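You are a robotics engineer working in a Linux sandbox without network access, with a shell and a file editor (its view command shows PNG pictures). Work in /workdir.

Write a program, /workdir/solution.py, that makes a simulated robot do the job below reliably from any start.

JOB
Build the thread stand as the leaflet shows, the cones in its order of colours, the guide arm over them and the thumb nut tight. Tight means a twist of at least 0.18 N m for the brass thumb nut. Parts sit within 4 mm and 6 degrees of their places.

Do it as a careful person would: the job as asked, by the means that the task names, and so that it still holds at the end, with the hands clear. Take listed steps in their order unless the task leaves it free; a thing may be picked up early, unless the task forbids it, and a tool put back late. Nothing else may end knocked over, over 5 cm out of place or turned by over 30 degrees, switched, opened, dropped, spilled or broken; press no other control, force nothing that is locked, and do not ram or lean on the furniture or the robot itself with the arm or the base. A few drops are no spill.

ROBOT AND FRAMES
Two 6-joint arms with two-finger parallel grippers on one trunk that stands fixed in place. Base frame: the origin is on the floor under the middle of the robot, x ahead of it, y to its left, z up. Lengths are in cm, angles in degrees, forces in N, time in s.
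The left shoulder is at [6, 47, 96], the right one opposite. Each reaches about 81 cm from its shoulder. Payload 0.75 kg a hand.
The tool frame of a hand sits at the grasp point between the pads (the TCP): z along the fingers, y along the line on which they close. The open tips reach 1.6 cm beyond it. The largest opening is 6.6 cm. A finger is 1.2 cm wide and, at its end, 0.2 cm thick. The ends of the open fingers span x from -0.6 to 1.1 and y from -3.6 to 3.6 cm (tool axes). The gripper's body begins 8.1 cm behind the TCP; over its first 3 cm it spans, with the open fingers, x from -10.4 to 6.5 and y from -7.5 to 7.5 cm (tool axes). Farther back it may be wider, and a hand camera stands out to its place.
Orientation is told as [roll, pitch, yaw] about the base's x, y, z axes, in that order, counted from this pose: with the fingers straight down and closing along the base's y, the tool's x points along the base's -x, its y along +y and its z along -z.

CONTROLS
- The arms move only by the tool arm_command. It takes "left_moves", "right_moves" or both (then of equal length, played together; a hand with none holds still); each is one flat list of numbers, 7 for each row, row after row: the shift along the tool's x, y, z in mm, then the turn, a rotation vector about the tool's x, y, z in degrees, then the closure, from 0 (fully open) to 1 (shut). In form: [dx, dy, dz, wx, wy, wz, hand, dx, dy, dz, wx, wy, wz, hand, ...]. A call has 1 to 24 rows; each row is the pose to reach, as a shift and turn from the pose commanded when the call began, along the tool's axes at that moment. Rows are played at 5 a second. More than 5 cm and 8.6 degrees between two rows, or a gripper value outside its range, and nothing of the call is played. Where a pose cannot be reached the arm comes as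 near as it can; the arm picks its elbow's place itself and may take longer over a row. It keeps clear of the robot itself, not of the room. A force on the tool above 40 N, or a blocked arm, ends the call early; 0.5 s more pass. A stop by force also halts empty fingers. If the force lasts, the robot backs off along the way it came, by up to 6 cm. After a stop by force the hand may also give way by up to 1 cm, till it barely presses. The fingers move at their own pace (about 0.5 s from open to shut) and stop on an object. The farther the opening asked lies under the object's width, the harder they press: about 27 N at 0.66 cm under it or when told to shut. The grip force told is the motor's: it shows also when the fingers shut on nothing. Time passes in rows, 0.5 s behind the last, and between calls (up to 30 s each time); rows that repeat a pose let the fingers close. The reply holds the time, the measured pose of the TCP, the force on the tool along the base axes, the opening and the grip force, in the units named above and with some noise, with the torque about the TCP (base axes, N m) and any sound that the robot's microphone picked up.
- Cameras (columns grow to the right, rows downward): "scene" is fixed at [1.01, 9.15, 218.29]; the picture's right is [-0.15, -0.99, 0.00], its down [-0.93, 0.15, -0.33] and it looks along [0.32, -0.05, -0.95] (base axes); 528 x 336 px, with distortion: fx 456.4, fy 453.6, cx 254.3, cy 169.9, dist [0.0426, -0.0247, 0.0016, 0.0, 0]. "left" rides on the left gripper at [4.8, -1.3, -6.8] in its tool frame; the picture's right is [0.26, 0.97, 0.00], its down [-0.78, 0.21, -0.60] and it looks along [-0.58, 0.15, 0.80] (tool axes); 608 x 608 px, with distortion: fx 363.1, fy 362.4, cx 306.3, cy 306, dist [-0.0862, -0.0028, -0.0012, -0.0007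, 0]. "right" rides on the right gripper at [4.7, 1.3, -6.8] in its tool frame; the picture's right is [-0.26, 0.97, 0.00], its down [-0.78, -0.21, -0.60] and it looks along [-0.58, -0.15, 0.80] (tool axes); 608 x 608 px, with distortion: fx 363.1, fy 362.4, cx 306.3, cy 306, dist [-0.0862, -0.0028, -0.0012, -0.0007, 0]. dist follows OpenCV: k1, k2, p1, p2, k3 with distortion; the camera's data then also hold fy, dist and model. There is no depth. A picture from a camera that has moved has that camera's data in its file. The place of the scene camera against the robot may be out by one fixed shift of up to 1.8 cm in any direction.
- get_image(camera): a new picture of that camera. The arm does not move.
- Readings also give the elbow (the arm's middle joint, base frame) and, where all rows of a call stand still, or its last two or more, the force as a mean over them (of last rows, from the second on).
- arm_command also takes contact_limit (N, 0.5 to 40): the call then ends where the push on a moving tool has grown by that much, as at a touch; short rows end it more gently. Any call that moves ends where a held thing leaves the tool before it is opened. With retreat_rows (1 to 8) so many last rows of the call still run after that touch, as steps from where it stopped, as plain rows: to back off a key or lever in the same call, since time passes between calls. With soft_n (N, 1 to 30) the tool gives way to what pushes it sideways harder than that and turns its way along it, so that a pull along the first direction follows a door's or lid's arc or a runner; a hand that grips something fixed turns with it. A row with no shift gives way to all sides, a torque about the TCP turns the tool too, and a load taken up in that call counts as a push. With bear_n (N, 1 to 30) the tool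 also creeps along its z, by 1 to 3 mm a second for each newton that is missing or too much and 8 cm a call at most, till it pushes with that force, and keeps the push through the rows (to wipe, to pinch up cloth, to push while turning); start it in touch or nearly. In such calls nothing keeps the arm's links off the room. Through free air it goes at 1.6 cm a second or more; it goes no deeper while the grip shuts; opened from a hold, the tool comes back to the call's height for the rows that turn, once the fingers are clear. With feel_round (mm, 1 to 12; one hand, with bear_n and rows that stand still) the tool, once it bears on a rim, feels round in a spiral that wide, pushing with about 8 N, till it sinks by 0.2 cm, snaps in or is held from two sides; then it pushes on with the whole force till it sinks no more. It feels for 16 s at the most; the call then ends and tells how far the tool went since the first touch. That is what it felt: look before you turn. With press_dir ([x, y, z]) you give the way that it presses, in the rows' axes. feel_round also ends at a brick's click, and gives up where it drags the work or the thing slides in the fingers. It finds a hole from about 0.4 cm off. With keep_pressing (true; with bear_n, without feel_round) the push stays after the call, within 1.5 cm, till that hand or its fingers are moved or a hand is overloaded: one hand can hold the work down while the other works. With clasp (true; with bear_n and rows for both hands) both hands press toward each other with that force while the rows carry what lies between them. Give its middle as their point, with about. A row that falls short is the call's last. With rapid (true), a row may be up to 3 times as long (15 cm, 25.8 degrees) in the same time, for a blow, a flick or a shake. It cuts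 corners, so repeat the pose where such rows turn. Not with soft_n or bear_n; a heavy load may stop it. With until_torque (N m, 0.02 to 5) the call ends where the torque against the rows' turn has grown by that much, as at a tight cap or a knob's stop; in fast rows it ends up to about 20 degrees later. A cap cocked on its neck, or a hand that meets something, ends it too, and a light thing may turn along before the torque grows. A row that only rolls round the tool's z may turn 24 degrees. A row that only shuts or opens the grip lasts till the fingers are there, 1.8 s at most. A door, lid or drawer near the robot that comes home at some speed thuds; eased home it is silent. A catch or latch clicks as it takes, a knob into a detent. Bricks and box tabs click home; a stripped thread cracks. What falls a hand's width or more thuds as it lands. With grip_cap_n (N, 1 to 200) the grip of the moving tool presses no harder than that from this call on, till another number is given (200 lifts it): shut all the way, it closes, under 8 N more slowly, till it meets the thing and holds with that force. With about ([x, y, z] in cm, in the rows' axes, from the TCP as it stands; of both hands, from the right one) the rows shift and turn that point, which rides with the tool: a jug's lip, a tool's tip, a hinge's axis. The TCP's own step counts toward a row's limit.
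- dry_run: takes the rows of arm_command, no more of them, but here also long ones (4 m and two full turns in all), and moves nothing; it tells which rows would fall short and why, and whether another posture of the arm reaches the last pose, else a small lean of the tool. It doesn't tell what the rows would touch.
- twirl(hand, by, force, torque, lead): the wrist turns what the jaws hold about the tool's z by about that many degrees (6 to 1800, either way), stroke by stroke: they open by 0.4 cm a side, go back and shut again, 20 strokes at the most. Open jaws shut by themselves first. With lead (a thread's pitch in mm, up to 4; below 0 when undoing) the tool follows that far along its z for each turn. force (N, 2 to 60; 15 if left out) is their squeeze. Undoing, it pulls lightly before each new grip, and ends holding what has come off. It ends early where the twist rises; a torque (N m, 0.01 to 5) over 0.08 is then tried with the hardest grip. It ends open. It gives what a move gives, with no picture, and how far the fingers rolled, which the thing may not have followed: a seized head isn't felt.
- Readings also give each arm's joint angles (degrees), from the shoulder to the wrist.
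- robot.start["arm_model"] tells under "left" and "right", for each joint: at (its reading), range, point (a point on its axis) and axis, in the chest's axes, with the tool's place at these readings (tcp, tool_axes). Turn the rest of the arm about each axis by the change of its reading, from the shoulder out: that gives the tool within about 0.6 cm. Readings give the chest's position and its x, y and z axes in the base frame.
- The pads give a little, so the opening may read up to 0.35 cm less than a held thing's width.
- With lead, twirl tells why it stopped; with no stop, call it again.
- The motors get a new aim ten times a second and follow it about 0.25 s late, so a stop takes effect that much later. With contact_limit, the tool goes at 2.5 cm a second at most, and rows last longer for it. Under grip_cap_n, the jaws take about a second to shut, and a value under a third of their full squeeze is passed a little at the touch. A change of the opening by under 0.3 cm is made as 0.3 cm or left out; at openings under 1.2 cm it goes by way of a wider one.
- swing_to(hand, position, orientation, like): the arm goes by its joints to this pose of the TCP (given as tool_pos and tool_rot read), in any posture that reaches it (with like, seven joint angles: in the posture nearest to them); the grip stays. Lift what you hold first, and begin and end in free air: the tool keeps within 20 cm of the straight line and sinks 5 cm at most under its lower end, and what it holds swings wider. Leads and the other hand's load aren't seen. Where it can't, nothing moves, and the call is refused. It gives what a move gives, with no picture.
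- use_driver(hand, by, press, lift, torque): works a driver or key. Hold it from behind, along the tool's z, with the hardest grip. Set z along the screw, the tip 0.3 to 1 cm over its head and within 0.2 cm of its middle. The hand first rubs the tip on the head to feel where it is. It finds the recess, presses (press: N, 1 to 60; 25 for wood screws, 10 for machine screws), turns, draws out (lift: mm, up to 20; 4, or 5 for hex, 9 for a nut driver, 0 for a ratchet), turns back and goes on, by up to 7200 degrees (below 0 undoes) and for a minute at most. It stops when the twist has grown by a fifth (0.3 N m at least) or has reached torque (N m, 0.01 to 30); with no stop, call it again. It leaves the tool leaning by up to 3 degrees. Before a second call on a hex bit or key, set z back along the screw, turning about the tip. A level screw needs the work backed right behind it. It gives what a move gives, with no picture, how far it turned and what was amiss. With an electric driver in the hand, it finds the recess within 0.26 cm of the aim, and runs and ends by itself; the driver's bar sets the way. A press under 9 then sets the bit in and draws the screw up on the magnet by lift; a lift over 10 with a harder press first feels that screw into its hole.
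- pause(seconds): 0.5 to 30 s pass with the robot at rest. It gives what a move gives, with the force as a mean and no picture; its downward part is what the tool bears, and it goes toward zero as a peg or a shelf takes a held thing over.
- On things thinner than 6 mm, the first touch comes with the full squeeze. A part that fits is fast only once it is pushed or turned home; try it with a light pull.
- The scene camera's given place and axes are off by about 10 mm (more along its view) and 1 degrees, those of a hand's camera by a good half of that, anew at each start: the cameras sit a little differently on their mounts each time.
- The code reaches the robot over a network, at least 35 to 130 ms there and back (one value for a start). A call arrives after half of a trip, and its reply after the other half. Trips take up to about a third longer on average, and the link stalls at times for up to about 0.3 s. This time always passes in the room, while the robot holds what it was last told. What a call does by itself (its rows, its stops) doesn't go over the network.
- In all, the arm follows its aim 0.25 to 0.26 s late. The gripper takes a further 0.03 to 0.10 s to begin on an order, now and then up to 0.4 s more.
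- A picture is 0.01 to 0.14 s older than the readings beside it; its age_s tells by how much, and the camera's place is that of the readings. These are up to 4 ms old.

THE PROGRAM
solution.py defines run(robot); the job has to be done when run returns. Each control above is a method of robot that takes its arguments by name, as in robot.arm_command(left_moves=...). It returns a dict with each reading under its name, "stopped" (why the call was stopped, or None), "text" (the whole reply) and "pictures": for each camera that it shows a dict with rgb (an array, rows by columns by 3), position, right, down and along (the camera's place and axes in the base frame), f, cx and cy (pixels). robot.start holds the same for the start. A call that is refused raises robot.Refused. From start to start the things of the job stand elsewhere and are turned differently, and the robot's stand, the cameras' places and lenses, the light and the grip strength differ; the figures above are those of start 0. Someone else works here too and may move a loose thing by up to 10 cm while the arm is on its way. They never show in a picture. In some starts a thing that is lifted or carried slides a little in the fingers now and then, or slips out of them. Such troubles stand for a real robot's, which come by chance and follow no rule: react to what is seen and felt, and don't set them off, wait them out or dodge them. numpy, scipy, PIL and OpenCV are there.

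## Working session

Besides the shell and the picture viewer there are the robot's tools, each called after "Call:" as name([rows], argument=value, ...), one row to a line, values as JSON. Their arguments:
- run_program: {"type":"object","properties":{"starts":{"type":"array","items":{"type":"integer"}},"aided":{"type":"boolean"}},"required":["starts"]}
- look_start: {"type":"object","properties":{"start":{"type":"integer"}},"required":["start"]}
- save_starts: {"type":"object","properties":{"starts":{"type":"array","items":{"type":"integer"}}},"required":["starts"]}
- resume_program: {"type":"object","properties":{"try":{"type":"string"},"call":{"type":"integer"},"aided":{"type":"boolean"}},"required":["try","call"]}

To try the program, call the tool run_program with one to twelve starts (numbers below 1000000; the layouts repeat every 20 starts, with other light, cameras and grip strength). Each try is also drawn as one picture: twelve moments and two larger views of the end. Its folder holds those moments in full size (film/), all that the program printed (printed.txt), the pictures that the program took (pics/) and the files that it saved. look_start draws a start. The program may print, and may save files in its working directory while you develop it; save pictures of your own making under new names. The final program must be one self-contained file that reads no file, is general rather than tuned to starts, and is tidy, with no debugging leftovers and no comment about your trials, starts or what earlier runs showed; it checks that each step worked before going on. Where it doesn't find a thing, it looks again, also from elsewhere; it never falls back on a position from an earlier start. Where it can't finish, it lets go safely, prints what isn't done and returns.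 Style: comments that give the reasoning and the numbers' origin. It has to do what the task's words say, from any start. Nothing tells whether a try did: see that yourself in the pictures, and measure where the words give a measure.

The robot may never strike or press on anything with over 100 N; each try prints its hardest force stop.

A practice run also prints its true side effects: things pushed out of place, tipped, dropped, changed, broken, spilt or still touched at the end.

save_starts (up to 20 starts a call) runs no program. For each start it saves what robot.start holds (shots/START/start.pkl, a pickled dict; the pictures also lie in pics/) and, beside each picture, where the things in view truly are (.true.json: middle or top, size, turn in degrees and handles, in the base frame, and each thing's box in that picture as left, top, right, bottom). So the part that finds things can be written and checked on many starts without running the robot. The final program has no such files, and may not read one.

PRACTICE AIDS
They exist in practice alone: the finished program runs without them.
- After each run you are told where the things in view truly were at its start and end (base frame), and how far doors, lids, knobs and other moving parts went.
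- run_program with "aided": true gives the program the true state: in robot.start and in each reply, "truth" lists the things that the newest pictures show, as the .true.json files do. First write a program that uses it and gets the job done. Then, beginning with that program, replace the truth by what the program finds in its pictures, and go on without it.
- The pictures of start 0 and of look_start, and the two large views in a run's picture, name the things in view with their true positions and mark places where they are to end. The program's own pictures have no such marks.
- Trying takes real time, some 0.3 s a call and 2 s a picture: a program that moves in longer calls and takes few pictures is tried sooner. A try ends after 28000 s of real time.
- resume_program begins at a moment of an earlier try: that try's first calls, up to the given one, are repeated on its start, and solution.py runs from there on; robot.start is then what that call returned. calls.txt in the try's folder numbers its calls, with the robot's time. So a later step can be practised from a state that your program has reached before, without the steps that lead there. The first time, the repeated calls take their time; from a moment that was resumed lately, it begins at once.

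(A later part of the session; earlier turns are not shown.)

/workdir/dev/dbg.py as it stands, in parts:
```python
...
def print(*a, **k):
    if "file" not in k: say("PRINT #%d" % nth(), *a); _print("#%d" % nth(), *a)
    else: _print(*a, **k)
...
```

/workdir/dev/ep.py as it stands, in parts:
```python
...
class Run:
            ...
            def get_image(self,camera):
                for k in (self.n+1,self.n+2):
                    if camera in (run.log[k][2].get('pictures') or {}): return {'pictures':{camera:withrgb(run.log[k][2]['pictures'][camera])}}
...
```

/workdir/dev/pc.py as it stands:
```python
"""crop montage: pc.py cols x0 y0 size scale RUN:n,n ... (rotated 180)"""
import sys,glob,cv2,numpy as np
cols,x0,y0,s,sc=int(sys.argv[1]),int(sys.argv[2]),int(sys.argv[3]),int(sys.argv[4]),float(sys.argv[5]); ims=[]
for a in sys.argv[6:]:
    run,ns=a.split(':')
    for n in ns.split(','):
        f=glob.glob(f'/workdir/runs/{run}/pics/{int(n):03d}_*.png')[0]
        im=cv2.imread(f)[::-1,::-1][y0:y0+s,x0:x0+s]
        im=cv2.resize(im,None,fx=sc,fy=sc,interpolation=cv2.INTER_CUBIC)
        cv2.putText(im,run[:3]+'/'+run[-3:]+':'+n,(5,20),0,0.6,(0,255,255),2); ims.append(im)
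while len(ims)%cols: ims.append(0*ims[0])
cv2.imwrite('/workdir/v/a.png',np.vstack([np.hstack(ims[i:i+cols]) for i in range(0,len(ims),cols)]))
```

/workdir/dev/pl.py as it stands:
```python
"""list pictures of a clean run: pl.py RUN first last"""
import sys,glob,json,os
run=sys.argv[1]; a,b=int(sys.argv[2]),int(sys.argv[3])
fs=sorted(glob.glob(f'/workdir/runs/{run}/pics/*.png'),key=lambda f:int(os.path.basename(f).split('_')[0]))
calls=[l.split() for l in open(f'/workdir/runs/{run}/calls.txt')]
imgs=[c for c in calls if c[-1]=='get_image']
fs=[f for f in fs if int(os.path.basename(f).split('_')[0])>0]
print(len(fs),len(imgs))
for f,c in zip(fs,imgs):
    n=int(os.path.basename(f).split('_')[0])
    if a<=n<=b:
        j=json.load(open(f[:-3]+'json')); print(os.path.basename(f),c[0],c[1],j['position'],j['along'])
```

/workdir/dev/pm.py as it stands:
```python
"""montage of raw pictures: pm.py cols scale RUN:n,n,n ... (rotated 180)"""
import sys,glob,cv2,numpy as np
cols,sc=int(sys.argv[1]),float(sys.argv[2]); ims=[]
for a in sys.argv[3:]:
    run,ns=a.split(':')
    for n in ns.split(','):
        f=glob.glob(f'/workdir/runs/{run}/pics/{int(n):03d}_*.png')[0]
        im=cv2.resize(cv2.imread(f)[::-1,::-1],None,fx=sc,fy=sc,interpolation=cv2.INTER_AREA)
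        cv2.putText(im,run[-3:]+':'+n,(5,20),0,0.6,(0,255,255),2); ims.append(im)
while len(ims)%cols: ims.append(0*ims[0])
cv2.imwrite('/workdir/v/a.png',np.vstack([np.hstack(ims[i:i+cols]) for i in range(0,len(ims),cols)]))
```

```bash
cd /workdir; cat dev/dbg.py; cat dev/m10.py; cat dev/m0.py; sed -n '528,575p' runs/032_start201/calls.txt | tr '\n' ';'; cat runs/032_start201/printed.txt
```

```text
import pickle, time, traceback, os
np.set_printoptions(precision=2, suppress=True, linewidth=200)
LOG = open("dbg.txt", "w")
def say(*a): print(*a, file=LOG, flush=True)
class Rec:
    def __init__(self, robot):
        self._r = robot; self.start = robot.start; self.Refused = robot.Refused; self.pics = 0
        self.log = [("start", {}, self._strip(robot.start))]
    def _strip(self, r):
        r = dict(r)
        if r.get("pictures"): r["pictures"] = {c: {k: v for k, v in p.items() if k != "rgb"} for c, p in r["pictures"].items()}
        return r
    def __getattr__(self, name):
        f = getattr(self._r, name)
        def call(**kw):
            try: r = f(**kw)
            except self.Refused as e:
                self.log.append((name, kw, {"refused": str(e)})); say("REFUSED", name, e); raise
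            self.log.append((name, kw, self._strip(r)))
            if r.get("stopped"): say("STOPPED", r["stopped"])
            snd = [l for l in r.get("text", "").splitlines() if "sound" in l.lower() or "heard" in l.lower()]
            if snd: say("SOUND", snd)
            return r
        return call
REC = [None]
BASE_CALL = [0]
def nth(): return sum("refused" not in l[2] for l in REC[0].log) - 1 + BASE_CALL[0]
def wrap(cls, name, before=None, after=None):
    f = getattr(cls, name)
    def g(self, *a, **k):
        if before: before(self, *a, **k)
        try: r = f(self, *a, **k)
        except Trouble as e:
            if not getattr(e, "told", 0): e.told = 1; say("TROUBLE in", name, nth(), type(e).__name__, e)
            raise
        if after: after(self, r, *a, **k)
        return r
    setattr(cls, name, g)
def tag(t): return t if isinstance(t, str) else t.kind.name[:4] + str(t.slot.start // 6 - 8)
def dbg_overlay(shot):
    im = shot.view.rgb.astype(np.uint8)
    for t, f in shot.fits.items():
        if not hasattr(f, "edges"): continue
        ok = t in shot.seen or t == "fingers"
        for p, s in list(zip(f.edges.motion(f.place)[0], f.edges.support))[::2]:
            cv2.circle(im, tuple(np.round(p * 8).astype(int)), 5, ((0, 255, 0) if s > .4 else (255, 0, 0)) if ok else (0, 120, 255), -1, cv2.LINE_AA, 3)
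    return np.ascontiguousarray(im[::-1, ::-1, ::-1])
SHOTS, LAST = [0], []
def after_take_in(sc, r, shot):
    LAST[:] = LAST[-1:] + [(shot, SHOTS[0] + 1)]
    SHOTS[0] += 1; cv2.imwrite("o%03d.jpg" % SHOTS[0], dbg_overlay(shot), [cv2.IMWRITE_JPEG_QUALITY, 88])
    if not shot.arm.load and not any(a.load for a in sc.arms) or shot.missed: say("    o%d %s" % (SHOTS[0], shot.arm.side[0]), " ".join("%s%s %.2f/%.2f/%.0f/%.1f" % ("+" if t in shot.seen else "-", tag(t), f.support, f.contrast, f.blur, getattr(f, "surprise", 9))
        for t, f in shot.fits.items() if t != "fingers" and f.in_view and t in sc.things and (t.holder or t in shot.missed or (t in shot.seen and f.surprise > 3.5))))
wrap(Scene, "take_in", after=after_take_in)
def state(arm):
    r = [l[2] for l in REC[0].log[-4:] if "clock" in l[2] and arm.side + "_width" in l[2]]
    r = r[-1] if r else None
    return "" if r is None else "t%.0f F%s M%s w%.2f g%.0f" % (r["clock"], r[arm.side + "_wrist_force"], r[arm.side + "_torque"], r[arm.side + "_width"], r[arm.side + "_grasp_force"])
def after_line(arm, r, goal, *a, **k):
    m = arm.miss(goal, arm.load.place[:3, 3] if arm.load else PAD); say("   #%d line %s z%.1f miss" % (nth(), arm.side[0], goal[2, 3]), m[:3], m[3:] / DEG, state(arm))
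wrap(Arm, "line", after=after_line)
wrap(Arm, "swing", after=lambda arm, r, q, *a: say("   #%d swing %s" % (nth(), arm.side[0]), np.round(q), "miss", arm.q - q))
wrap(Arm, "set_opening", after=lambda arm, r, w, **k: say("   #%d open %s %.1f" % (nth(), arm.side[0], w), state(arm)))
def after_check(job, r, arm, *a, **k):
    t = arm.load; ax = t.place[:3, 2]
    for sh, n in LAST[-2:]:
        if t in sh.fits: cv2.imwrite("o%03d.jpg" % n, dbg_overlay(sh), [cv2.IMWRITE_JPEG_QUALITY, 88])
    say("   held #%d" % nth(), " ".join("o%d%s%s%.2f/%.0f/%.1f" % (n, sh.arm.side[0], "+" if t in sh.seen else "-", sh.fits[t].support, getattr(sh.fits[t], "blur", 0), sh.fits[t].surprise) for sh, n in LAST[-2:] if t in sh.fits), apply(t.place, arm.grip.point), "pitch %.1f roll %.1f" % (math.degrees(math.atan2(-ax[0], -ax[2])), math.degrees(math.asin(ax[1]))), "sd", np.sqrt(np.diag(job.belief.cov)[t.slot][:3]))
wrap(Hands, "check_load", after=after_check)
wrap(Hands, "offset", after=lambda job, r, t, s: say("   offset", r[0], "lean %.1f" % r[1], "yaw %.1f" % wrapped(bearing((inv(s.at(0)) @ t.world)[:3, 0]), t.kind.symmetry or 1e-9), "entry %.2f height %.2f" % (s.entry, s.height)))
wrap(Hands, "take", before=lambda job, t, s, *a, **k: say("TAKE #%d" % nth(), tag(t), t.place[:3, 3], s.arm.side, "tilt", s.tilt, "heading %.0f" % s.heading, "grip", s.grip.point, "cost %.1f" % s.cost, "cpu %.0f" % time.process_time()))
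wrap(Hands, "put", before=lambda job, seat, s, *a, **k: say("PUT #%d" % nth(), seat.place[:3, 3], "heading %.0f" % s.heading, "cost %.1f" % s.cost, "watcher", bool(job.watcher)))
wrap(Scene, "grant_jump", after=lambda sc, r, shots, t, j: r and say("JUMP #%d" % nth(), tag(t)))
wrap(Hands, "watch_anew", before=lambda job, seat, s: say("ANEW #%d" % nth(), job.blind_side(s.arm.load, seat)), after=lambda job, r, seat, s: say("   now", job.blind_side(s.arm.load, seat), bool(job.watcher)))
wrap(Hands, "line_up", before=lambda job, seat, s, h, aside: say("  LINEUP #%d" % nth(), aside))
for _n in ("enter", "travel"): wrap(Hands, _n)
def _ck(job, kind): job.call("pause", seconds=0.5); checkpoint(kind.name.split()[-1], job); say("HUES", job.scene.leaflet_hues, [unit(c.hue + 1e-9) for c in job.scene.all(CONE)]) if kind is SPINDLE else None
wrap(Job, "install", before=_ck)
def _tg(job): job.call("pause", seconds=0.5); checkpoint("tighten", job)
wrap(Job, "tighten", before=_tg)
_build = Job.build
def _b(job):
    try: _build(job)
    except Trouble: raise
    except Exception as e:
        say("CRASH", repr(e), " < ".join("%s:%d" % (f.name, f.lineno) for f in traceback.extract_tb(e.__traceback__)[::-1] if f.name != "g")); raise
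Job.build = _b
wrap(Job, "lose", before=lambda job, t: say("LOSE", tag(t), t.world[:3, 3]))
wrap(Job, "best_relay", after=lambda job, r, t, *a, **k: say("RELAY", tag(t), t.place[:3, 3], "%.1f" % r[0], r[1] and r[1].place[:3, 3]))
wrap(Thing, "move_to", before=lambda t, p, *a: None if t.holder else say("MOVED", tag(t), t.place[:3, 3], p[:3, 3]))
TW = []
wrap(Spanner, "turn_to", after=lambda sp, r, *a: TW.append(r))
def _true_nut():
    for n, k, r in REC[0].log[::-1]:
        t = [t for t in r.get("truth") or [] if "nut" in t["name"]]
        g = [t["yaw"] + 90 for t in r.get("truth") or [] if "guide" in t["name"]]
        if t: return t[0]["yaw"], t[0]["centre"], g
wrap(Spanner, "stroke", after=lambda sp, r, first, idle: say("STROKE #%d" % nth(), first, "firm" if r else "    ", "gap %.2f" % sp.gap, np.array([t - i for t, i in zip(TW, idle[first:])]), "z%.2f" % sp.arm.miss(sp.at(sp.heading), PAD)[2], _true_nut()))
wrap(Spanner, "grip_at", after=lambda sp, r, m: (TW.clear(), say("   gripped #%d" % nth(), sp.arm.miss(sp.at(m), PAD)[:3])))
wrap(Spanner, "look", after=lambda sp, r: say("   look #%d skew %.1f" % (nth(), sp.hands.skew(sp.guide)), _true_nut(), sp.arm.miss(sp.at(sp.heading), PAD)[:3]))
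wrap(Spanner, "straighten", after=lambda sp, r: r and say("SLACKENED #%d" % nth()))
wrap(Spanner, "screw_down", before=lambda sp: say("SPANNER", sp.arm.side, sp.tilt, sp.marks))
wrap(Hands, "stir", before=lambda job, seat, s, h: say("  STIR #%d %.2f" % (nth(), h)))
real_run = run
def main(robot): real_run(robot)
_print = print
def print(*a, **k):
    if "file" not in k: say("PRINT #%d" % nth(), *a); _print("#%d" % nth(), *a)
    else: _print(*a, **k)
def run(robot):
    REC[0] = Rec(robot)
    try: main(REC[0])
    except Exception as e:
        tb = " < ".join("%s:%d" % (f.name, f.lineno) for f in traceback.extract_tb(e.__traceback__)[::-1] if f.name != "g")
        say("CRASH", repr(e), tb); print("CRASH", repr(e), tb)
    finally:
        pickle.dump(REC[0].log, open("log.pkl", "wb")); say("END calls", nth(), "pics", SHOTS[0], "cpu %.0f" % time.process_time(), "rss", __import__("resource").getrusage(0).ru_maxrss // 1024)
wrap(Hands, "look", before=lambda job, *a: [sh.view.maps.clear() for sh, n in LAST])
class _P(pickle.Pickler):
    def persistent_id(self, o):
        if isinstance(o, Kind): return ("kind", [k for k, v in globals().items() if v is o and k.isupper()][0])
        if isinstance(o, Grip):
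            for k, gs in GRIPS.items():
                if o in gs: return ("grip", self.persistent_id(k)[1], gs.index(o))
        if isinstance(o, Rec): return ("robot",)
        if isinstance(o, type) and o.__module__ == __name__: return ("cls", o.__name__)
class _U(pickle.Unpickler):
    def persistent_load(self, p):
        return REC[0] if p[0] == "robot" else GRIPS[globals()[p[1]]][p[2]] if p[0] == "grip" else globals()[p[1]]
def checkpoint(name, *objs):
    with open("ck_%s.pkl" % name, "wb") as f: _P(f).dump(objs)
    say("CHECKPOINT", name, "call", nth())
def restore(path, call): BASE_CALL[0] = call; return _U(open(path, "rb")).load()
os.makedirs("snap", exist_ok=True)
SEAT = [None]
def _snap(job, arm, watcher=None, *a, **k):
    if "line" in arm.__dict__: return
    with open("snap/%d.pkl" % nth(), "wb") as f: _P(f).dump((job, arm, watcher, a, k, SEAT[0], SHOTS[0]))
wrap(Hands, "check_load", before=_snap)
wrap(Hands, "put", before=lambda job, seat, *a, **k: SEAT.__setitem__(0, seat))
wrap(Hands, "take", before=lambda job, *a, **k: SEAT.__setitem__(0, None))
def main(robot):
    """The job without the tightening."""
    Job.tighten = lambda job: setattr(job, "tight", True)
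    globals()["SPARE_TRIES"] = 3
    real_run(robot)

528 718.0 s get_image;529 719.9 s arm_command;530 720.8 s arm_command;531 720.9 s get_image;532 722.9 s arm_command;533 724.5 s arm_command;534 724.5 s get_image;535 727.2 s swing_to;536 728.6 s arm_command;537 730.1 s swing_to;538 731.5 s arm_command;539 731.5 s get_image;540 734.8 s arm_command;541 736.8 s swing_to;542 737.8 s swing_to;543 737.9 s get_image;544 739.8 s arm_command;545 739.9 s get_image;546 741.7 s arm_command;547 741.8 s get_image;548 743.7 s arm_command;549 745.5 s arm_command;550 745.5 s get_image;551 748.5 s swing_to;552 750.3 s swing_to;553 751.6 s arm_command;554 754.3 s swing_to;555 755.6 s arm_command;556 755.7 s get_image;557 759.7 s arm_command;558 762.3 s swing_to;559 763.3 s swing_to;560 764.2 s swing_to;561 764.2 s get_image;562 766.2 s arm_command;563 766.2 s get_image;564 768.3 s arm_command;565 768.4 s get_image;566 770.4 s arm_command;567 772.5 s arm_command;568 773.9 s arm_command;569 775.6 s swing_to;570 777.0 s arm_command;571 777.0 s get_image;572 780.5 s arm_command;573 782.0 s swing_to;574 783.0 s swing_to;575 783.9 s swing_to;the thumb nut slipped out of the right hand
the thumb nut slipped out of the right hand
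the thumb nut slipped out of the right hand
the thumb nut isn't where it was
the thumb nut doesn't sit right
the thumb nut doesn't sit right
the thumb nut doesn't show on the stud
the thumb nut doesn't show on the stud
the thumb nut doesn't show on the stud
the thumb nut doesn't show on the stud
the thumb nut doesn't show on the stud
giving up: too many tries have failed
not done: thumb nut: 0 of 1 in place; the thumb nut isn't tight
```

```bash
cd /workdir; sed -n '545,560p' runs/032_start202/calls.txt | tr '\n' ';'; echo; sed -n '536,546p' runs/032_start207/calls.txt | tr '\n' ';'; cat > solution.py <<'EOF'
def run(robot):
    print(robot.start["text"])
    print(robot.start.get("truth"))
    r = robot.get_image(camera="right")
    print([t for t in r.get("truth") or [] if "nut" in t["name"]])
    r = robot.get_image(camera="left")
    print([t for t in r.get("truth") or [] if "nut" in t["name"]])
    print(robot.pause(seconds=1)["text"])
EOF
```

```text
545 730.5 s get_image;546 732.5 s arm_command;547 732.6 s get_image;548 734.4 s arm_command;549 735.4 s arm_command;550 736.4 s arm_command;551 737.5 s arm_command;552 737.6 s get_image;553 739.7 s arm_command;554 741.6 s arm_command;555 743.1 s arm_command;556 746.9 s swing_to;557 748.4 s swing_to;558 749.8 s swing_to;559 751.1 s swing_to;560 751.2 s get_image;
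536 768.7 s arm_command;537 768.8 s get_image;538 770.6 s arm_command;539 772.5 s arm_command;540 772.5 s get_image;541 775.4 s swing_to;542 777.6 s arm_command;543 779.6 s swing_to;544 781.4 s arm_command;545 781.5 s get_image;546 784.4 s swing_to;
```

Call:
resume_program(try="032_start202", call=554, aided=true)

```text
start 202: the program ran to its end; ended at 743 s after 3 calls; force stops 0; side effects: none; picture: runs/034_start202/film.png
truly, at the start (base frame, cm): spindle middle [55.0, -25.0, 79.3], turned -90.0 degrees; cone dish middle [35.6, 16.0, 74.8], turned -105.0 degrees; tapered sleeve middle [37.7, 8.3, 75.6], turned 40.0 degrees; overlock cone middle [51.6, 27.2, 79.0], turned -91.0 degrees; spindle middle [55.0, -29.5, 79.3], turned -90.0 degrees; cone dish middle [45.8, 11.8, 74.8], turned 36.0 degrees; tapered sleeve middle [42.7, -2.4, 75.6], turned -169.0 degrees; overlock cone middle [65.9, 26.5, 79.0], turned -68.0 degrees; spindle middle [55.0, -34.0, 79.3], turned -90.0 degrees; cone dish middle [55.1, 14.7, 74.8], turned -84.0 degrees; tapered sleeve middle [35.4, -19.3, 75.6], turned -134.0 degrees; overlock cone middle [42.1, 26.3, 79.0], turned -7.0 degrees; square mast middle [55.0, -39.5, 85.6], turned -90.0 degrees; thread guide arm middle [44.9, -27.7, 74.9], turned -84.0 degrees; brass thumb nut middle [37.1, 0.1, 74.7], turned -61.0 degrees
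truly, at the end (base frame, cm): cone dish middle [49.5, -14.5, 78.0], turned -145.0 degrees; overlock cone middle [49.6, 4.5, 82.5], turned -112.0 degrees; cone dish middle [49.6, -5.0, 78.0], turned 39.0 degrees; overlock cone middle [49.4, -5.0, 82.5], turned -99.0 degrees; cone dish middle [49.6, 4.5, 78.0], turned -95.0 degrees; overlock cone middle [49.3, -14.4, 82.5], turned -32.0 degrees; square mast middle [55.4, -4.9, 86.0], turned -90.0 degrees; thread guide arm middle [52.5, -4.9, 94.8], turned -90.0 degrees; brass thumb nut middle [36.8, 1.0, 74.7], turned -61.0 degrees; thread stand leaflet middle [70.1, -1.2, 87.3], turned -91.0 degrees
cone dish', 'centre': [49.6, -5.0, 78.0], 'size': [6.0, 6.0, 1.6], 'yaw': 39.0, 'tilt': 0, 'foot_top_z': [77.2, 78.8]}, {'name': 'tapered sleeve', 'centre': [49.5, -5.0, 80.4], 'size': [3.3, 3.3, 3.2], 'yaw': -149.0, 'tilt': 0, 'foot_top_z': [78.8, 82.0]}, {'name': 'overlock cone', 'centre': [49.4, -5.0, 82.5], 'size': [5.6, 5.3, 10.0], 'yaw': -99.0, 'tilt': 0, 'foot_top_z': [77.5, 87.5]}, {'name': 'spindle', 'centre': [49.5, 4.5, 79.8], 'size': [0.8, 0.8, 9.5], 'yaw': -30.0, 'tilt': 0, 'foot_top_z': [75.0, 84.5]}, {'name': 'cone dish', 'centre': [49.6, 4.5, 78.0], 'size': [6.0, 6.0, 1.6], 'yaw': -95.0, 'tilt': 0, 'foot_top_z': [77.2, 78.8]}, {'name': 'tapered sleeve', 'centre': [49.4, -14.5, 80.4], 'size': [3.3, 3.3, 3.2], 'yaw': -134.0, 'tilt': 0, 'foot_top_z': [78.8, 82.0]}, {'name': 'overlock cone', 'centre': [49.3, -14.4, 82.5], 'size': [5.6, 5.3, 10.0], 'yaw': -32.0, 'tilt': 0, 'foot_top_z': [77.5, 87.5]}, {'name': 'square mast', 'centre': [55.4, -4.9, 86.0], 'size': [1.2, 1.2, 22.0], 'yaw': -90.0, 'tilt': 1, 'foot_top_z': [75.0, 97.0]}, {'name': 'thread guide arm', 'centre': [52.5, -4.9, 94.8], 'size': [21.4, 7.9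, 1.8], 'yaw': -90.0, 'tilt': 3, 'foot_top_z': [93.7, 95.9]}, {'name': 'brass thumb nut', 'centre': [36.8, 1.0, 74.7], 'size': [2.8, 2.8, 1.4], 'yaw': -61.0, 'tilt': 0, 'foot_top_z': [74.0, 75.4]}, {'name': 'thread stand leaflet', 'centre': [70.1, -1.2, 87.3], 'size': [42.0, 19.3, 26.5], 'yaw': -91.0, 'tilt': 0, 'foot_top_z': [74.0, 100.5]}]
[{'name': 'brass thumb nut', 'centre': [36.8, 1.0, 74.7], 'size': [2.8, 2.8, 1.4], 'yaw': -61.0, 'tilt': 0, 'foot_top_z': [74.0, 75.4]}]
[{'name': 'brass thumb nut', 'centre': [36.8, 1.0, 74.7], 'size': [2.8, 2.8, 1.4], 'yaw': -61.0, 'tilt': 0, 'foot_top_z': [74.0, 75.4]}]
clock: 743.4
left_tool_pos: [43.96, 4.91, 104.8]
left_tool_rot: [-7.7, -36.9, -39.3]
left_wrist_force: [1.8, -1.1, 1.1]
left_mean force: [1.34, -1.82, 1.72]
left_torque: [0.13, 0.06, -0.04]
left_width: 6.58
left_grasp_force: 0.0
left_joint angles: [46.9, 17.3, 0.0, 76.9, 4.2, 48.3, 3.2]
left_elbow: [16.0, 36.28, 122.9]
right_tool_pos: [35.97, 1.33, 79.64]
right_tool_rot: [-2.5, -31.1, 51.8]
right_wrist_force: [-1.8, -0.9, 0.0]
right_mean force: [-1.06, -1.83, -0.58]
right_torque: [0.15, -0.1, 0.05]
right_width: 0.0
right_grasp_force: 19.7
right_joint angles: [60.7, 38.9, 0.0, 90.1, -19.4, 21.7, 25.7]
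right_elbow: [17.51, -26.49, 115.59]
chest position: [0.01, 0.01, 96.01]
chest axes: [[1.0, 0.0, 0.0], [0.0, 1.0, 0.0], [0.0, 0.0, 1.0]]
```

```bash
cd /workdir; head -c 1500 runs/034_start202/printed.txt; echo; ls runs/034_start202/pics; python dev/pl.py 032_start202 590 660
```

```text
clock: 741.5
left_tool_pos: [43.96, 4.91, 104.82]
left_tool_rot: [-7.7, -37.0, -39.3]
left_wrist_force: [2.4, -2.1, 2.1]
left_torque: [0.17, 0.09, 0.0]
left_width: 6.58
left_grasp_force: 0.0
left_joint angles: [46.9, 17.3, 0.0, 76.9, 4.2, 48.4, 3.2]
left_elbow: [16.0, 36.28, 122.9]
right_tool_pos: [35.97, 1.32, 79.63]
right_tool_rot: [-2.6, -31.1, 51.9]
right_wrist_force: [-0.9, -2.3, -0.2]
right_torque: [0.19, -0.1, 0.06]
right_width: 0.0
right_grasp_force: 19.7
right_joint angles: [60.7, 38.9, 0.0, 90.1, -19.4, 21.7, 25.7]
right_elbow: [17.51, -26.49, 115.59]
right joints allow a turn about the tool's z of: [150.0, -200.0]
chest position: [0.01, 0.01, 96.01]
chest axes: [[1.0, 0.0, 0.0], [0.0, 1.0, 0.0], [0.0, 0.0, 1.0]]
stopped in row 4 (right hand): the held thing left the tool; the commanded pose is now the measured one
[{'name': 'spindle', 'centre': [49.5, -5.0, 79.8], 'size': [0.8, 0.8, 9.5], 'yaw': -69.0, 'tilt': 0, 'foot_top_z': [75.0, 84.5]}, {'name': 'cone dish', 'centre': [49.5, -14.5, 78.0], 'size': [6.0, 6.0, 1.6], 'yaw': -145.0, 'tilt': 0, 'foot_top_z': [77.2, 78.8]}, {'name': 'tapered sleeve', 'centre': [49.5, 4.5, 80.4], 'size': [3.3, 3.3, 3.2], 'yaw': 46.0, 'tilt': 0, 'foot_top_z': [78.8, 82.0]}, {'name': 'overlock cone', 'centre': [49.6, 4.5, 82.5], 'size': [5.6, 5.3, 10.0], 'yaw': -112.0, 'tilt': 0, 'foot_top_z': [77.5, 87.5]}, {'name': 'spindle', 'centre': [49.5, -14.5, 79.8], 'size': [0.8, 0.8, 9.5], 'yaw': -68.0, 'tilt': 1, 'foot_top_z': [75.0, 84.5]}, 
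606_right.json
606_right.png
607_left.json
607_left.png
269 269
590_right.png 538 719.4 [43.41, -3.63, 102.93] [0.9681, -0.0704, -0.2405]
591_left.png 539 719.5 [52.55, 18.49, 109.58] [0.1153, -0.9759, -0.1855]
598_right.png 545 730.5 [30.21, -3.65, 83.6] [0.7069, 0.5888, -0.392]
600_right.png 547 732.6 [30.18, -3.67, 81.38] [0.7048, 0.5896, -0.3945]
605_right.png 552 737.6 [30.08, -3.63, 79.71] [0.705, 0.5944, -0.3869]
613_left.png 560 751.2 [24.1, 14.78, 91.36] [0.6162, -0.5825, -0.5301]
617_right.png 564 756.7 [15.08, -12.69, 96.25] [0.7044, 0.5447, -0.455]
619_left.png 566 759.5 [32.69, 19.46, 91.38] [0.244, -0.8478, -0.471]
626_right.png 572 769.0 [29.77, -4.62, 83.68] [0.8222, 0.4055, -0.3994]
629_right.png 575 773.1 [18.33, 2.91, 91.19] [0.8774, -0.1228, -0.4638]
632_left.png 578 777.0 [45.36, 22.23, 96.58] [-0.2325, -0.8793, -0.4159]
638_right.png 584 786.3 [29.42, -4.49, 83.69] [0.8256, 0.3977, -0.4004]
644_right.png 590 796.1 [22.82, 11.51, 90.45] [0.6808, -0.5562, -0.4766]
647_left.png 593 800.0 [45.2, 22.27, 96.55] [-0.2391, -0.8789, -0.4128]
654_right.png 599 811.0 [29.51, -4.64, 83.78] [0.8225, 0.4085, -0.3957]
657_right.png 602 815.9 [28.05, -18.57, 91.1] [0.4045, 0.7897, -0.4613]
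660_left.png 605 819.5 [25.07, 12.3, 91.39] [0.6049, -0.5885, -0.5365]
```

```bash
cd /workdir; python dev/pm.py 4 0.65 032_start202:598,605,613,617,626,638 034_start202:606
```

```text
(no output)
```

View /workdir/v/a.png

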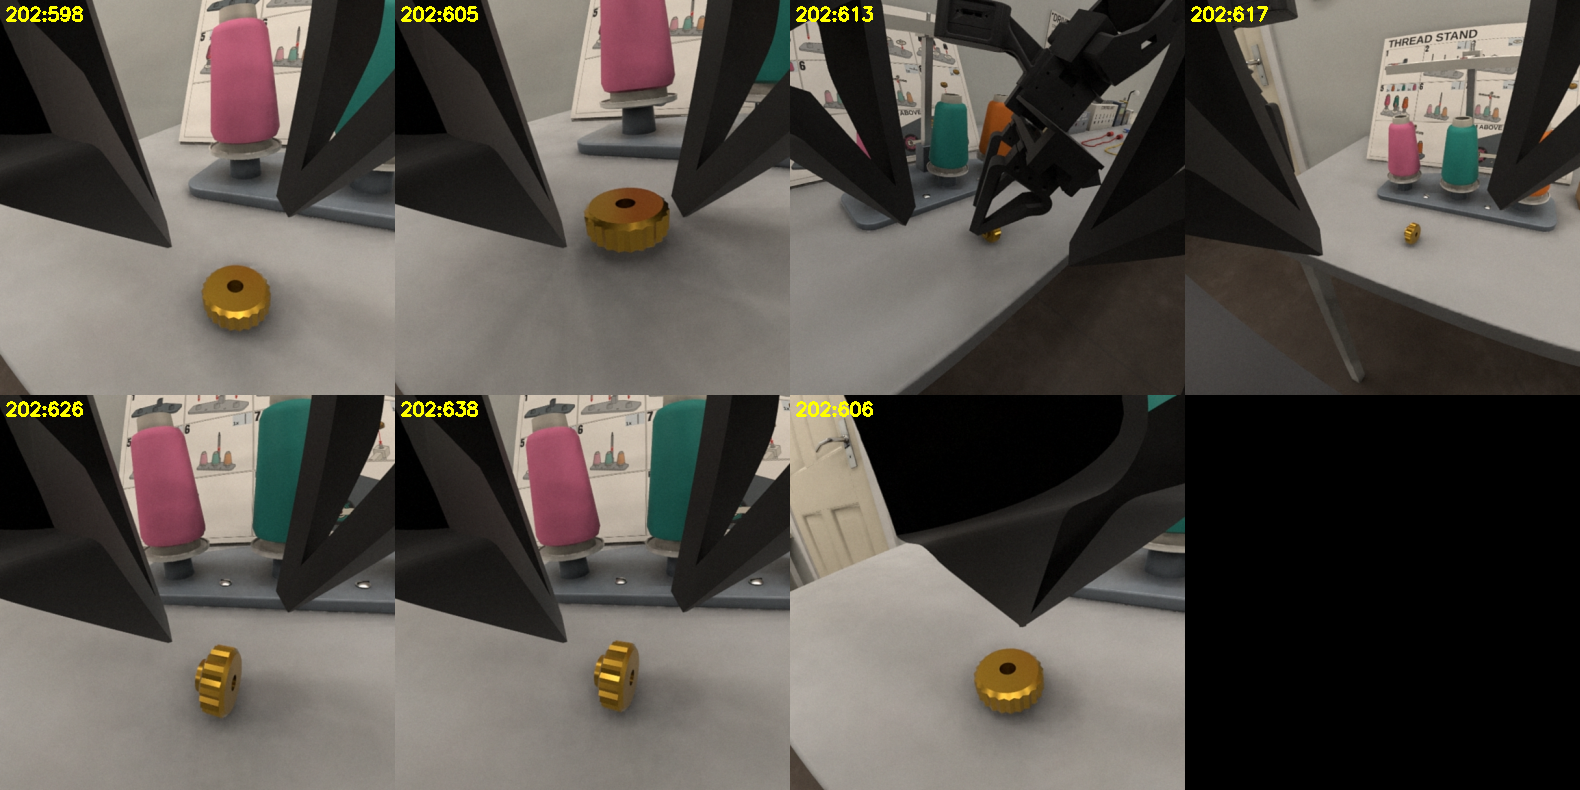

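```bash
cd /workdir; python dev/pc.py 2 230 260 160 5 032_start202:613 034_start202:607; cp v/a.png v/b.png;  python dev/pm.py 2 1 032_start202:613 034_start202:607; python - <<'EOF'
import cv2,numpy as np
a=cv2.imread('/workdir/v/a.png');b=cv2.imread('/workdir/v/b.png')[:,:800]
b=cv2.resize(b,(608,608));cv2.imwrite('/workdir/v/a.png',np.hstack([a,b]))
EOF
```

```text
(no output)
```

View /workdir/v/a.png

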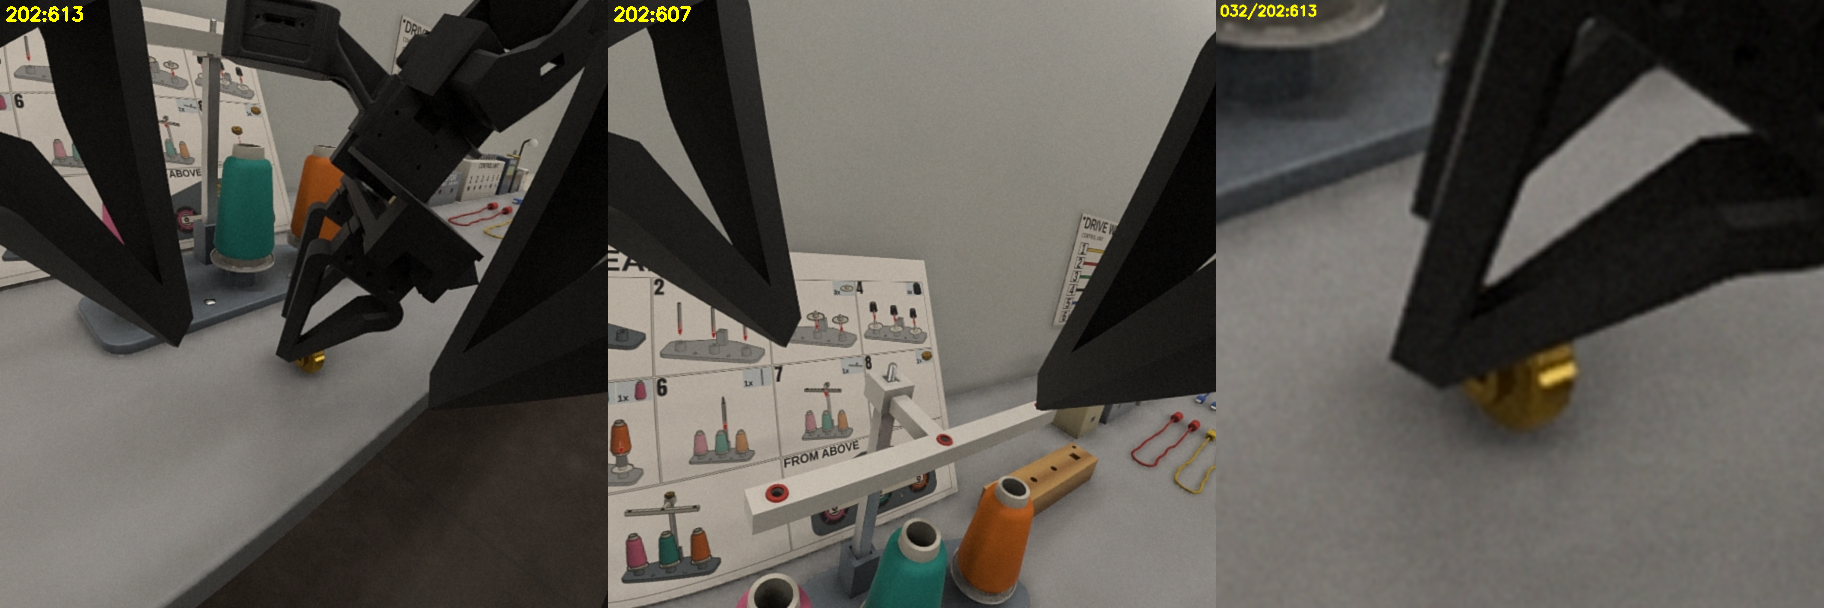

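```bash
cd /workdir; cat > dev/x1.py <<'EOF'
import numpy as np
from scipy.spatial.transform import Rotation as Ro
R0 = np.diag([-1., 1, -1])
def axes(r): return Ro.from_euler("xyz", r["right_tool_rot"], degrees=True).as_matrix() @ R0
def nut(robot):
    r = robot.get_image(camera="right")
    return [(t["centre"], t["tilt"], t["yaw"]) for t in r.get("truth") or [] if "nut" in t["name"]]
def run(robot):
    r = robot.start
    def go(d, c, n=4):
        nonlocal r
        v = axes(r).T @ np.array(d, float) * 10
        rows = []
        for k in list(range(1, n + 1)) + [n]: rows += [*(v * k / n), 0, 0, 0, c]
        r = robot.arm_command(right_moves=[float(x) for x in rows])
        print("  ", d, c, r["right_tool_pos"], "w", r["right_width"], "g", r["right_grasp_force"], r["stopped"])
        return r["stopped"]
    print(r["right_tool_pos"], r["right_width"], nut(robot))
    if DOWN: go([0, 0, -DOWN], 0.36)
    for k in range(N):
        go([0, 0, 0], 1, 2); print("closed", nut(robot))
        if go([0, 0, 4.5], 1) or go([-3, -3, 3], 1, 3) or go([3, 3, -3], 1, 3):
            print("LOST", k, nut(robot)); return
        print("held", nut(robot))
        go([0, 0, -4.5], 1); go([0, 0, 0], 0.36, 2)
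EOF
(echo "N, DOWN = 8, 0"; cat dev/x1.py) > solution.py
```

```text
(no output)
```

Call:
resume_program(try="032_start202", call=552, aided=true)

```text
start 202: the program ran to its end; ended at 741 s after 5 calls; force stops 0; side effects: none; picture: runs/035_start202/film.png
truly, at the start (base frame, cm): spindle middle [55.0, -25.0, 79.3], turned -90.0 degrees; cone dish middle [35.6, 16.0, 74.8], turned -105.0 degrees; tapered sleeve middle [37.7, 8.3, 75.6], turned 40.0 degrees; overlock cone middle [51.6, 27.2, 79.0], turned -91.0 degrees; spindle middle [55.0, -29.5, 79.3], turned -90.0 degrees; cone dish middle [45.8, 11.8, 74.8], turned 36.0 degrees; tapered sleeve middle [42.7, -2.4, 75.6], turned -169.0 degrees; overlock cone middle [65.9, 26.5, 79.0], turned -68.0 degrees; spindle middle [55.0, -34.0, 79.3], turned -90.0 degrees; cone dish middle [55.1, 14.7, 74.8], turned -84.0 degrees; tapered sleeve middle [35.4, -19.3, 75.6], turned -134.0 degrees; overlock cone middle [42.1, 26.3, 79.0], turned -7.0 degrees; square mast middle [55.0, -39.5, 85.6], turned -90.0 degrees; thread guide arm middle [44.9, -27.7, 74.9], turned -84.0 degrees; brass thumb nut middle [37.1, 0.1, 74.7], turned -61.0 degrees
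truly, at the end (base frame, cm): cone dish middle [49.5, -14.5, 78.0], turned -145.0 degrees; tapered sleeve middle [49.5, 4.5, 80.4], turned 46.0 degrees; overlock cone middle [49.6, 4.5, 82.5], turned -112.0 degrees; cone dish middle [49.6, -5.0, 78.0], turned 39.0 degrees; tapered sleeve middle [49.5, -5.0, 80.4], turned -149.0 degrees; overlock cone middle [49.4, -5.0, 82.5], turned -99.0 degrees; cone dish middle [49.6, 4.5, 78.0], turned -95.0 degrees; tapered sleeve middle [49.4, -14.5, 80.4], turned -134.0 degrees; overlock cone middle [49.3, -14.4, 82.5], turned -32.0 degrees; square mast middle [55.4, -4.9, 86.0], turned -90.0 degrees; thread guide arm middle [52.5, -4.9, 94.8], turned -90.0 degrees; brass thumb nut middle [38.1, -3.7, 74.7], turned 106.0 degrees; thread stand leaflet middle [70.1, -1.2, 87.3], turned -91.0 degrees
[35.97, 1.27, 76.53] 4.29 [([37.1, 0.1, 74.7], 0, -61.0)]
   [0, 0, 0] 1 [35.95, 1.25, 76.55] w 2.61 g 32.5 None
closed [([37.0, 0.2, 74.7], 0, -61.0)]
   [0, 0, 4.5] 1 [35.9, 1.22, 81.01] w 0.0 g 19.7 stopped in row 5 (right hand): the held thing left the tool; the commanded pose is now the measured one
LOST 0 [([38.1, -3.7, 74.7], 180, 106.0)]
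```

```bash
cd /workdir; (echo "N, DOWN = 8, 1.0"; cat dev/x1.py) > solution.py
```

```text
(no output)
```

Call:
resume_program(try="032_start202", call=552, aided=true)

```text
start 202: the program ran to its end; ended at 811 s after 66 calls; force stops 0; side effects: none; picture: runs/036_start202/film.png
truly, at the start (base frame, cm): spindle middle [55.0, -25.0, 79.3], turned -90.0 degrees; cone dish middle [35.6, 16.0, 74.8], turned -105.0 degrees; tapered sleeve middle [37.7, 8.3, 75.6], turned 40.0 degrees; overlock cone middle [51.6, 27.2, 79.0], turned -91.0 degrees; spindle middle [55.0, -29.5, 79.3], turned -90.0 degrees; cone dish middle [45.8, 11.8, 74.8], turned 36.0 degrees; tapered sleeve middle [42.7, -2.4, 75.6], turned -169.0 degrees; overlock cone middle [65.9, 26.5, 79.0], turned -68.0 degrees; spindle middle [55.0, -34.0, 79.3], turned -90.0 degrees; cone dish middle [55.1, 14.7, 74.8], turned -84.0 degrees; tapered sleeve middle [35.4, -19.3, 75.6], turned -134.0 degrees; overlock cone middle [42.1, 26.3, 79.0], turned -7.0 degrees; square mast middle [55.0, -39.5, 85.6], turned -90.0 degrees; thread guide arm middle [44.9, -27.7, 74.9], turned -84.0 degrees; brass thumb nut middle [37.1, 0.1, 74.7], turned -61.0 degrees
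truly, at the end (base frame, cm): cone dish middle [49.5, -14.5, 78.0], turned -145.0 degrees; overlock cone middle [49.6, 4.5, 82.5], turned -112.0 degrees; cone dish middle [49.6, -5.0, 78.0], turned 39.0 degrees; overlock cone middle [49.4, -5.0, 82.5], turned -99.0 degrees; cone dish middle [49.6, 4.5, 78.0], turned -95.0 degrees; overlock cone middle [49.3, -14.4, 82.5], turned -32.0 degrees; square mast middle [55.4, -4.9, 86.0], turned -90.0 degrees; thread guide arm middle [52.5, -4.9, 94.8], turned -90.0 degrees; brass thumb nut middle [38.8, 2.3, 74.7], turned -47.0 degrees; thread stand leaflet middle [70.1, -1.2, 87.3], turned -91.0 degrees
6 [36.11, 1.51, 77.5] w 4.26 g 0.1 None
   [0, 0, 0] 1 [36.06, 1.46, 77.45] w 0.0 g 25.8 None
closed [([38.8, 2.3, 74.7], 0, -47.0)]
   [0, 0, 4.5] 1 [35.78, 0.92, 79.69] w 0.0 g 25.8 None
   [-3, -3, 3] 1 [33.09, -1.88, 83.23] w 0.0 g 25.8 None
   [3, 3, -3] 1 [35.82, 1.47, 81.78] w 0.0 g 26.0 None
held [([38.8, 2.3, 74.7], 0, -47.0)]
   [0, 0, -4.5] 1 [35.96, 1.46, 77.34] w 0.0 g 26.3 None
   [0, 0, 0] 0.36 [36.05, 1.52, 77.39] w 4.26 g 0.1 None
   [0, 0, 0] 1 [36.09, 1.52, 77.39] w 0.0 g 24.4 None
closed [([38.8, 2.3, 74.7], 0, -47.0)]
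   [0, 0, 4.5] 1 [35.72, 1.1, 79.7] w 0.0 g 24.4 None
   [-3, -3, 3] 1 [33.15, -1.78, 83.04] w 0.0 g 24.3 None
   [3, 3, -3] 1 [35.92, 1.57, 81.85] w 0.0 g 23.6 None
held [([38.8, 2.3, 74.7], 0, -47.0)]
   [0, 0, -4.5] 1 [36.04, 1.57, 77.47] w 0.0 g 23.7 None
   [0, 0, 0] 0.36 [36.1, 1.51, 77.36] w 4.26 g 0.0 None
   [0, 0, 0] 1 [36.08, 1.52, 77.34] w 0.0 g 24.1 None
closed [([38.8, 2.3, 74.7], 0, -47.0)]
   [0, 0, 4.5] 1 [35.82, 1.03, 79.72] w 0.0 g 24.1 None
   [-3, -3, 3] 1 [33.23, -1.87, 83.13] w 0.0 g 24.3 None
   [3, 3, -3] 1 [35.87, 1.41, 81.73] w 0.0 g 24.4 None
held [([38.8, 2.3, 74.7], 0, -47.0)]
   [0, 0, -4.5] 1 [35.96, 1.47, 77.32] w 0.0 g 24.4 None
   [0, 0, 0] 0.36 [36.08, 1.53, 77.33] w 4.18 g 0.1 None
   [0, 0, 0] 1 [36.05, 1.55, 77.28] w 0.0 g 26.0 None
closed [([38.8, 2.3, 74.7], 0, -47.0)]
   [0, 0, 4.5] 1 [35.87, 1.2, 79.89] w 0.0 g 25.8 None
   [-3, -3, 3] 1 [33.11, -1.88, 82.99] w 0.0 g 26.3 None
   [3, 3, -3] 1 [35.96, 1.38, 81.72] w 0.0 g 26.1 None
held [([38.8, 2.3, 74.7], 0, -47.0)]
   [0, 0, -4.5] 1 [36.01, 1.3, 77.22] w 0.0 g 26.0 None
   [0, 0, 0] 0.36 [36.01, 1.42, 77.2] w 4.23 g 0.1 None
   [0, 0, 0] 1 [36.13, 1.37, 77.24] w 0.0 g 25.7 None
closed [([38.8, 2.3, 74.7], 0, -47.0)]
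   [0, 0, 4.5] 1 [35.84, 0.98, 79.8] w 0.0 g 25.7 None
   [-3, -3, 3] 1 [33.04, -1.92, 83.21] w 0.0 g 26.1 None
   [3, 3, -3] 1 [35.89, 1.46, 81.73] w 0.0 g 26.2 None
held [([38.8, 2.3, 74.7], 0, -47.0)]
   [0, 0, -4.5] 1 [35.92, 1.41, 77.2] w 0.0 g 26.3 None
   [0, 0, 0] 0.36 [35.98, 1.47, 77.2] w 4.18 g 0.0 None
   [0, 0, 0] 1 [36.04, 1.49, 77.2] w 0.0 g 24.3 None
closed [([38.8, 2.3, 74.7], 0, -47.0)]
   [0, 0, 4.5] 1 [35.79, 1.09, 79.71] w 0.0 g 23.6 None
   [-3, -3, 3] 1 [33.14, -1.84, 83.17] w 0.0 g 23.7 None
   [3, 3, -3] 1 [35.8, 1.37, 81.72] w 0.0 g 23.6 None
held [([38.8, 2.3, 74.7], 0, -47.0)]
   [0, 0, -4.5] 1 [35.89, 1.42, 77.27] w 0.0 g 23.4 None
   [0, 0, 0] 0.36 [35.96, 1.37, 77.2] w 4.26 g 0.0 None
```

```bash
cd /workdir; head -24 runs/036_start202/printed.txt
```

```text
[35.96, 1.27, 76.52] 4.29 [([37.1, 0.1, 74.7], 0, -61.0)]
   [0, 0, -1.0] 0.36 [36.12, 1.43, 76.64] w 4.29 g 0.1 None
   [0, 0, 0] 1 [36.19, 1.48, 76.71] w 2.61 g 32.9 None
closed [([37.2, 0.2, 74.7], 1, -61.0)]
   [0, 0, 4.5] 1 [36.02, 1.2, 79.88] w 2.61 g 32.8 None
   [-3, -3, 3] 1 [33.12, -1.69, 83.15] w 2.61 g 33.0 None
   [3, 3, -3] 1 [35.85, 1.59, 81.85] w 2.61 g 33.2 None
held [([36.7, 0.4, 79.8], 1, -60.0)]
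   [0, 0, -4.5] 1 [35.93, 1.48, 77.35] w 2.61 g 32.5 None
   [0, 0, 0] 0.36 [35.99, 1.53, 77.37] w 4.21 g 0.1 None
   [0, 0, 0] 1 [36.2, 1.57, 77.42] w 0.0 g 23.0 None
closed [([38.8, 2.3, 74.7], 0, -47.0)]
   [0, 0, 4.5] 1 [35.85, 1.25, 79.93] w 0.0 g 23.7 None
   [-3, -3, 3] 1 [33.3, -1.89, 83.27] w 0.0 g 23.1 None
   [3, 3, -3] 1 [35.99, 1.45, 81.85] w 0.0 g 22.8 None
held [([38.8, 2.3, 74.7], 0, -47.0)]
   [0, 0, -4.5] 1 [36.09, 1.39, 77.44] w 0.0 g 23.0 None
   [0, 0, 0] 0.36 [36.11, 1.51, 77.5] w 4.26 g 0.1 None
   [0, 0, 0] 1 [36.06, 1.46, 77.45] w 0.0 g 25.8 None
closed [([38.8, 2.3, 74.7], 0, -47.0)]
   [0, 0, 4.5] 1 [35.78, 0.92, 79.69] w 0.0 g 25.8 None
   [-3, -3, 3] 1 [33.09, -1.88, 83.23] w 0.0 g 25.8 None
   [3, 3, -3] 1 [35.82, 1.47, 81.78] w 0.0 g 26.0 None
held [([38.8, 2.3, 74.7], 0, -47.0)]
```

```bash
cd /workdir; cat > dev/x2.py <<'EOF'
import numpy as np
from scipy.spatial.transform import Rotation as Ro
R0 = np.diag([-1., 1, -1])
def axes(r): return Ro.from_euler("xyz", r["right_tool_rot"], degrees=True).as_matrix() @ R0
def nut(robot):
    r = robot.get_image(camera="right")
    return [(t["centre"], t["tilt"], t["yaw"]) for t in r.get("truth") or [] if "nut" in t["name"]]
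def run(robot):
    r = robot.start
    def go(d, c, n=4, **k):
        nonlocal r
        v = axes(r).T @ np.array(d, float) * 10
        rows = []
        for j in list(range(1, n + 1)) + [n]: rows += [*(v * j / n), 0, 0, 0, c]
        r = robot.arm_command(right_moves=[float(x) for x in rows], **k)
        print("  ", r["clock"], d, c, r["right_tool_pos"], "w", r["right_width"], "g", r["right_grasp_force"], r["stopped"])
        return r["stopped"]
    go([0, 0, 0], 1, 2)
    for k in range(4):
        print("closed", nut(robot)); go([0, 0, 0], 1, 2)
    for k in range(5):
        if go([0, 0, 0.9], 1, 1): print("LOST", k, nut(robot)); return
        print("held", nut(robot))
    for k in range(6):
        if go([-3, -3, 3], 1, 3) or go([3, 3, -3], 1, 3): print("LOST", k, nut(robot)); return
    print("held", nut(robot))
EOF
cp dev/x2.py solution.py
```

```text
(no output)
```

Call:
resume_program(try="032_start202", call=552, aided=true)

```text
start 202: the program ran to its end; ended at 766 s after 32 calls; force stops 0; side effects: stand nut is still touched; picture: runs/037_start202/film.png
truly, at the start (base frame, cm): spindle middle [55.0, -25.0, 79.3], turned -90.0 degrees; cone dish middle [35.6, 16.0, 74.8], turned -105.0 degrees; tapered sleeve middle [37.7, 8.3, 75.6], turned 40.0 degrees; overlock cone middle [51.6, 27.2, 79.0], turned -91.0 degrees; spindle middle [55.0, -29.5, 79.3], turned -90.0 degrees; cone dish middle [45.8, 11.8, 74.8], turned 36.0 degrees; tapered sleeve middle [42.7, -2.4, 75.6], turned -169.0 degrees; overlock cone middle [65.9, 26.5, 79.0], turned -68.0 degrees; spindle middle [55.0, -34.0, 79.3], turned -90.0 degrees; cone dish middle [55.1, 14.7, 74.8], turned -84.0 degrees; tapered sleeve middle [35.4,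 -19.3, 75.6], turned -134.0 degrees; overlock cone middle [42.1, 26.3, 79.0], turned -7.0 degrees; square mast middle [55.0, -39.5, 85.6], turned -90.0 degrees; thread guide arm middle [44.9, -27.7, 74.9], turned -84.0 degrees; brass thumb nut middle [37.1, 0.1, 74.7], turned -61.0 degrees
truly, at the end (base frame, cm): cone dish middle [49.5, -14.5, 78.0], turned -145.0 degrees; overlock cone middle [49.6, 4.5, 82.5], turned -112.0 degrees; cone dish middle [49.6, -5.0, 78.0], turned 39.0 degrees; overlock cone middle [49.4, -5.0, 82.5], turned -99.0 degrees; cone dish middle [49.6, 4.5, 78.0], turned -95.0 degrees; overlock cone middle [49.3, -14.4, 82.5], turned -32.0 degrees; square mast middle [55.4, -4.9, 86.0], turned -90.0 degrees; thread guide arm middle [52.5, -4.9, 94.8], turned -90.0 degrees; brass thumb nut middle [36.9, 1.0, 81.4], turned -61.0 degrees; thread stand leaflet middle [70.1, -1.2, 87.3], turned -91.0 degrees
   738.9 [0, 0, 0] 1 [35.94, 1.25, 76.53] w 2.61 g 32.7 None
closed [([37.0, 0.2, 74.7], 0, -61.0)]
   740.1 [0, 0, 0] 1 [35.94, 1.25, 76.56] w 2.61 g 32.9 None
closed [([37.0, 0.2, 74.7], 1, -61.0)]
   741.4 [0, 0, 0] 1 [35.97, 1.25, 76.59] w 2.61 g 32.7 None
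closed [([37.0, 0.2, 74.8], 1, -61.0)]
   742.7 [0, 0, 0] 1 [35.97, 1.25, 76.62] w 2.61 g 32.7 None
closed [([37.0, 0.2, 74.8], 1, -61.0)]
   744.0 [0, 0, 0] 1 [35.95, 1.26, 76.64] w 2.61 g 33.1 None
   745.0 [0, 0, 0.9] 1 [35.97, 1.25, 77.35] w 2.61 g 33.1 None
held [([37.0, 0.2, 75.5], 0, -61.0)]
   746.1 [0, 0, 0.9] 1 [35.95, 1.27, 78.26] w 2.61 g 32.4 None
held [([37.0, 0.2, 76.4], 0, -61.0)]
   747.2 [0, 0, 0.9] 1 [35.93, 1.22, 79.11] w 2.61 g 32.8 None
held [([36.9, 0.2, 77.3], 0, -61.0)]
   748.3 [0, 0, 0.9] 1 [35.92, 1.23, 79.96] w 2.61 g 32.9 None
held [([36.9, 0.2, 78.2], 0, -61.0)]
   749.4 [0, 0, 0.9] 1 [35.84, 1.13, 80.81] w 2.61 g 32.7 None
held [([36.8, 0.1, 79.0], 0, -61.0)]
   750.9 [-3, -3, 3] 1 [33.12, -1.95, 84.13] w 2.61 g 32.5 None
   752.3 [3, 3, -3] 1 [35.83, 1.32, 82.85] w 2.61 g 33.4 None
   753.7 [-3, -3, 3] 1 [33.21, -1.69, 84.2] w 2.61 g 33.3 None
   755.0 [3, 3, -3] 1 [35.95, 1.48, 82.81] w 2.61 g 33.1 None
   756.5 [-3, -3, 3] 1 [33.07, -1.74, 84.4] w 2.61 g 32.8 None
   757.9 [3, 3, -3] 1 [35.78, 1.52, 83.04] w 2.61 g 32.9 None
   759.2 [-3, -3, 3] 1 [33.19, -1.55, 84.53] w 2.61 g 32.8 None
   760.6 [3, 3, -3] 1 [35.8, 1.75, 83.17] w 2.61 g 32.7 None
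   762.0 [-3, -3, 3] 1 [33.24, -1.38, 84.63] w 2.61 g 32.9 None
   763.4 [3, 3, -3] 1 [36.0, 1.79, 83.3] w 2.61 g 32.5 None
   764.8 [-3, -3, 3] 1 [33.23, -1.21, 84.77] w 2.61 g 32.9 None
   766.2 [3, 3, -3] 1 [35.91, 1.93, 83.29] w 2.61 g 33.1 None
held [([36.9, 1.0, 81.4], 2, -61.0)]
```

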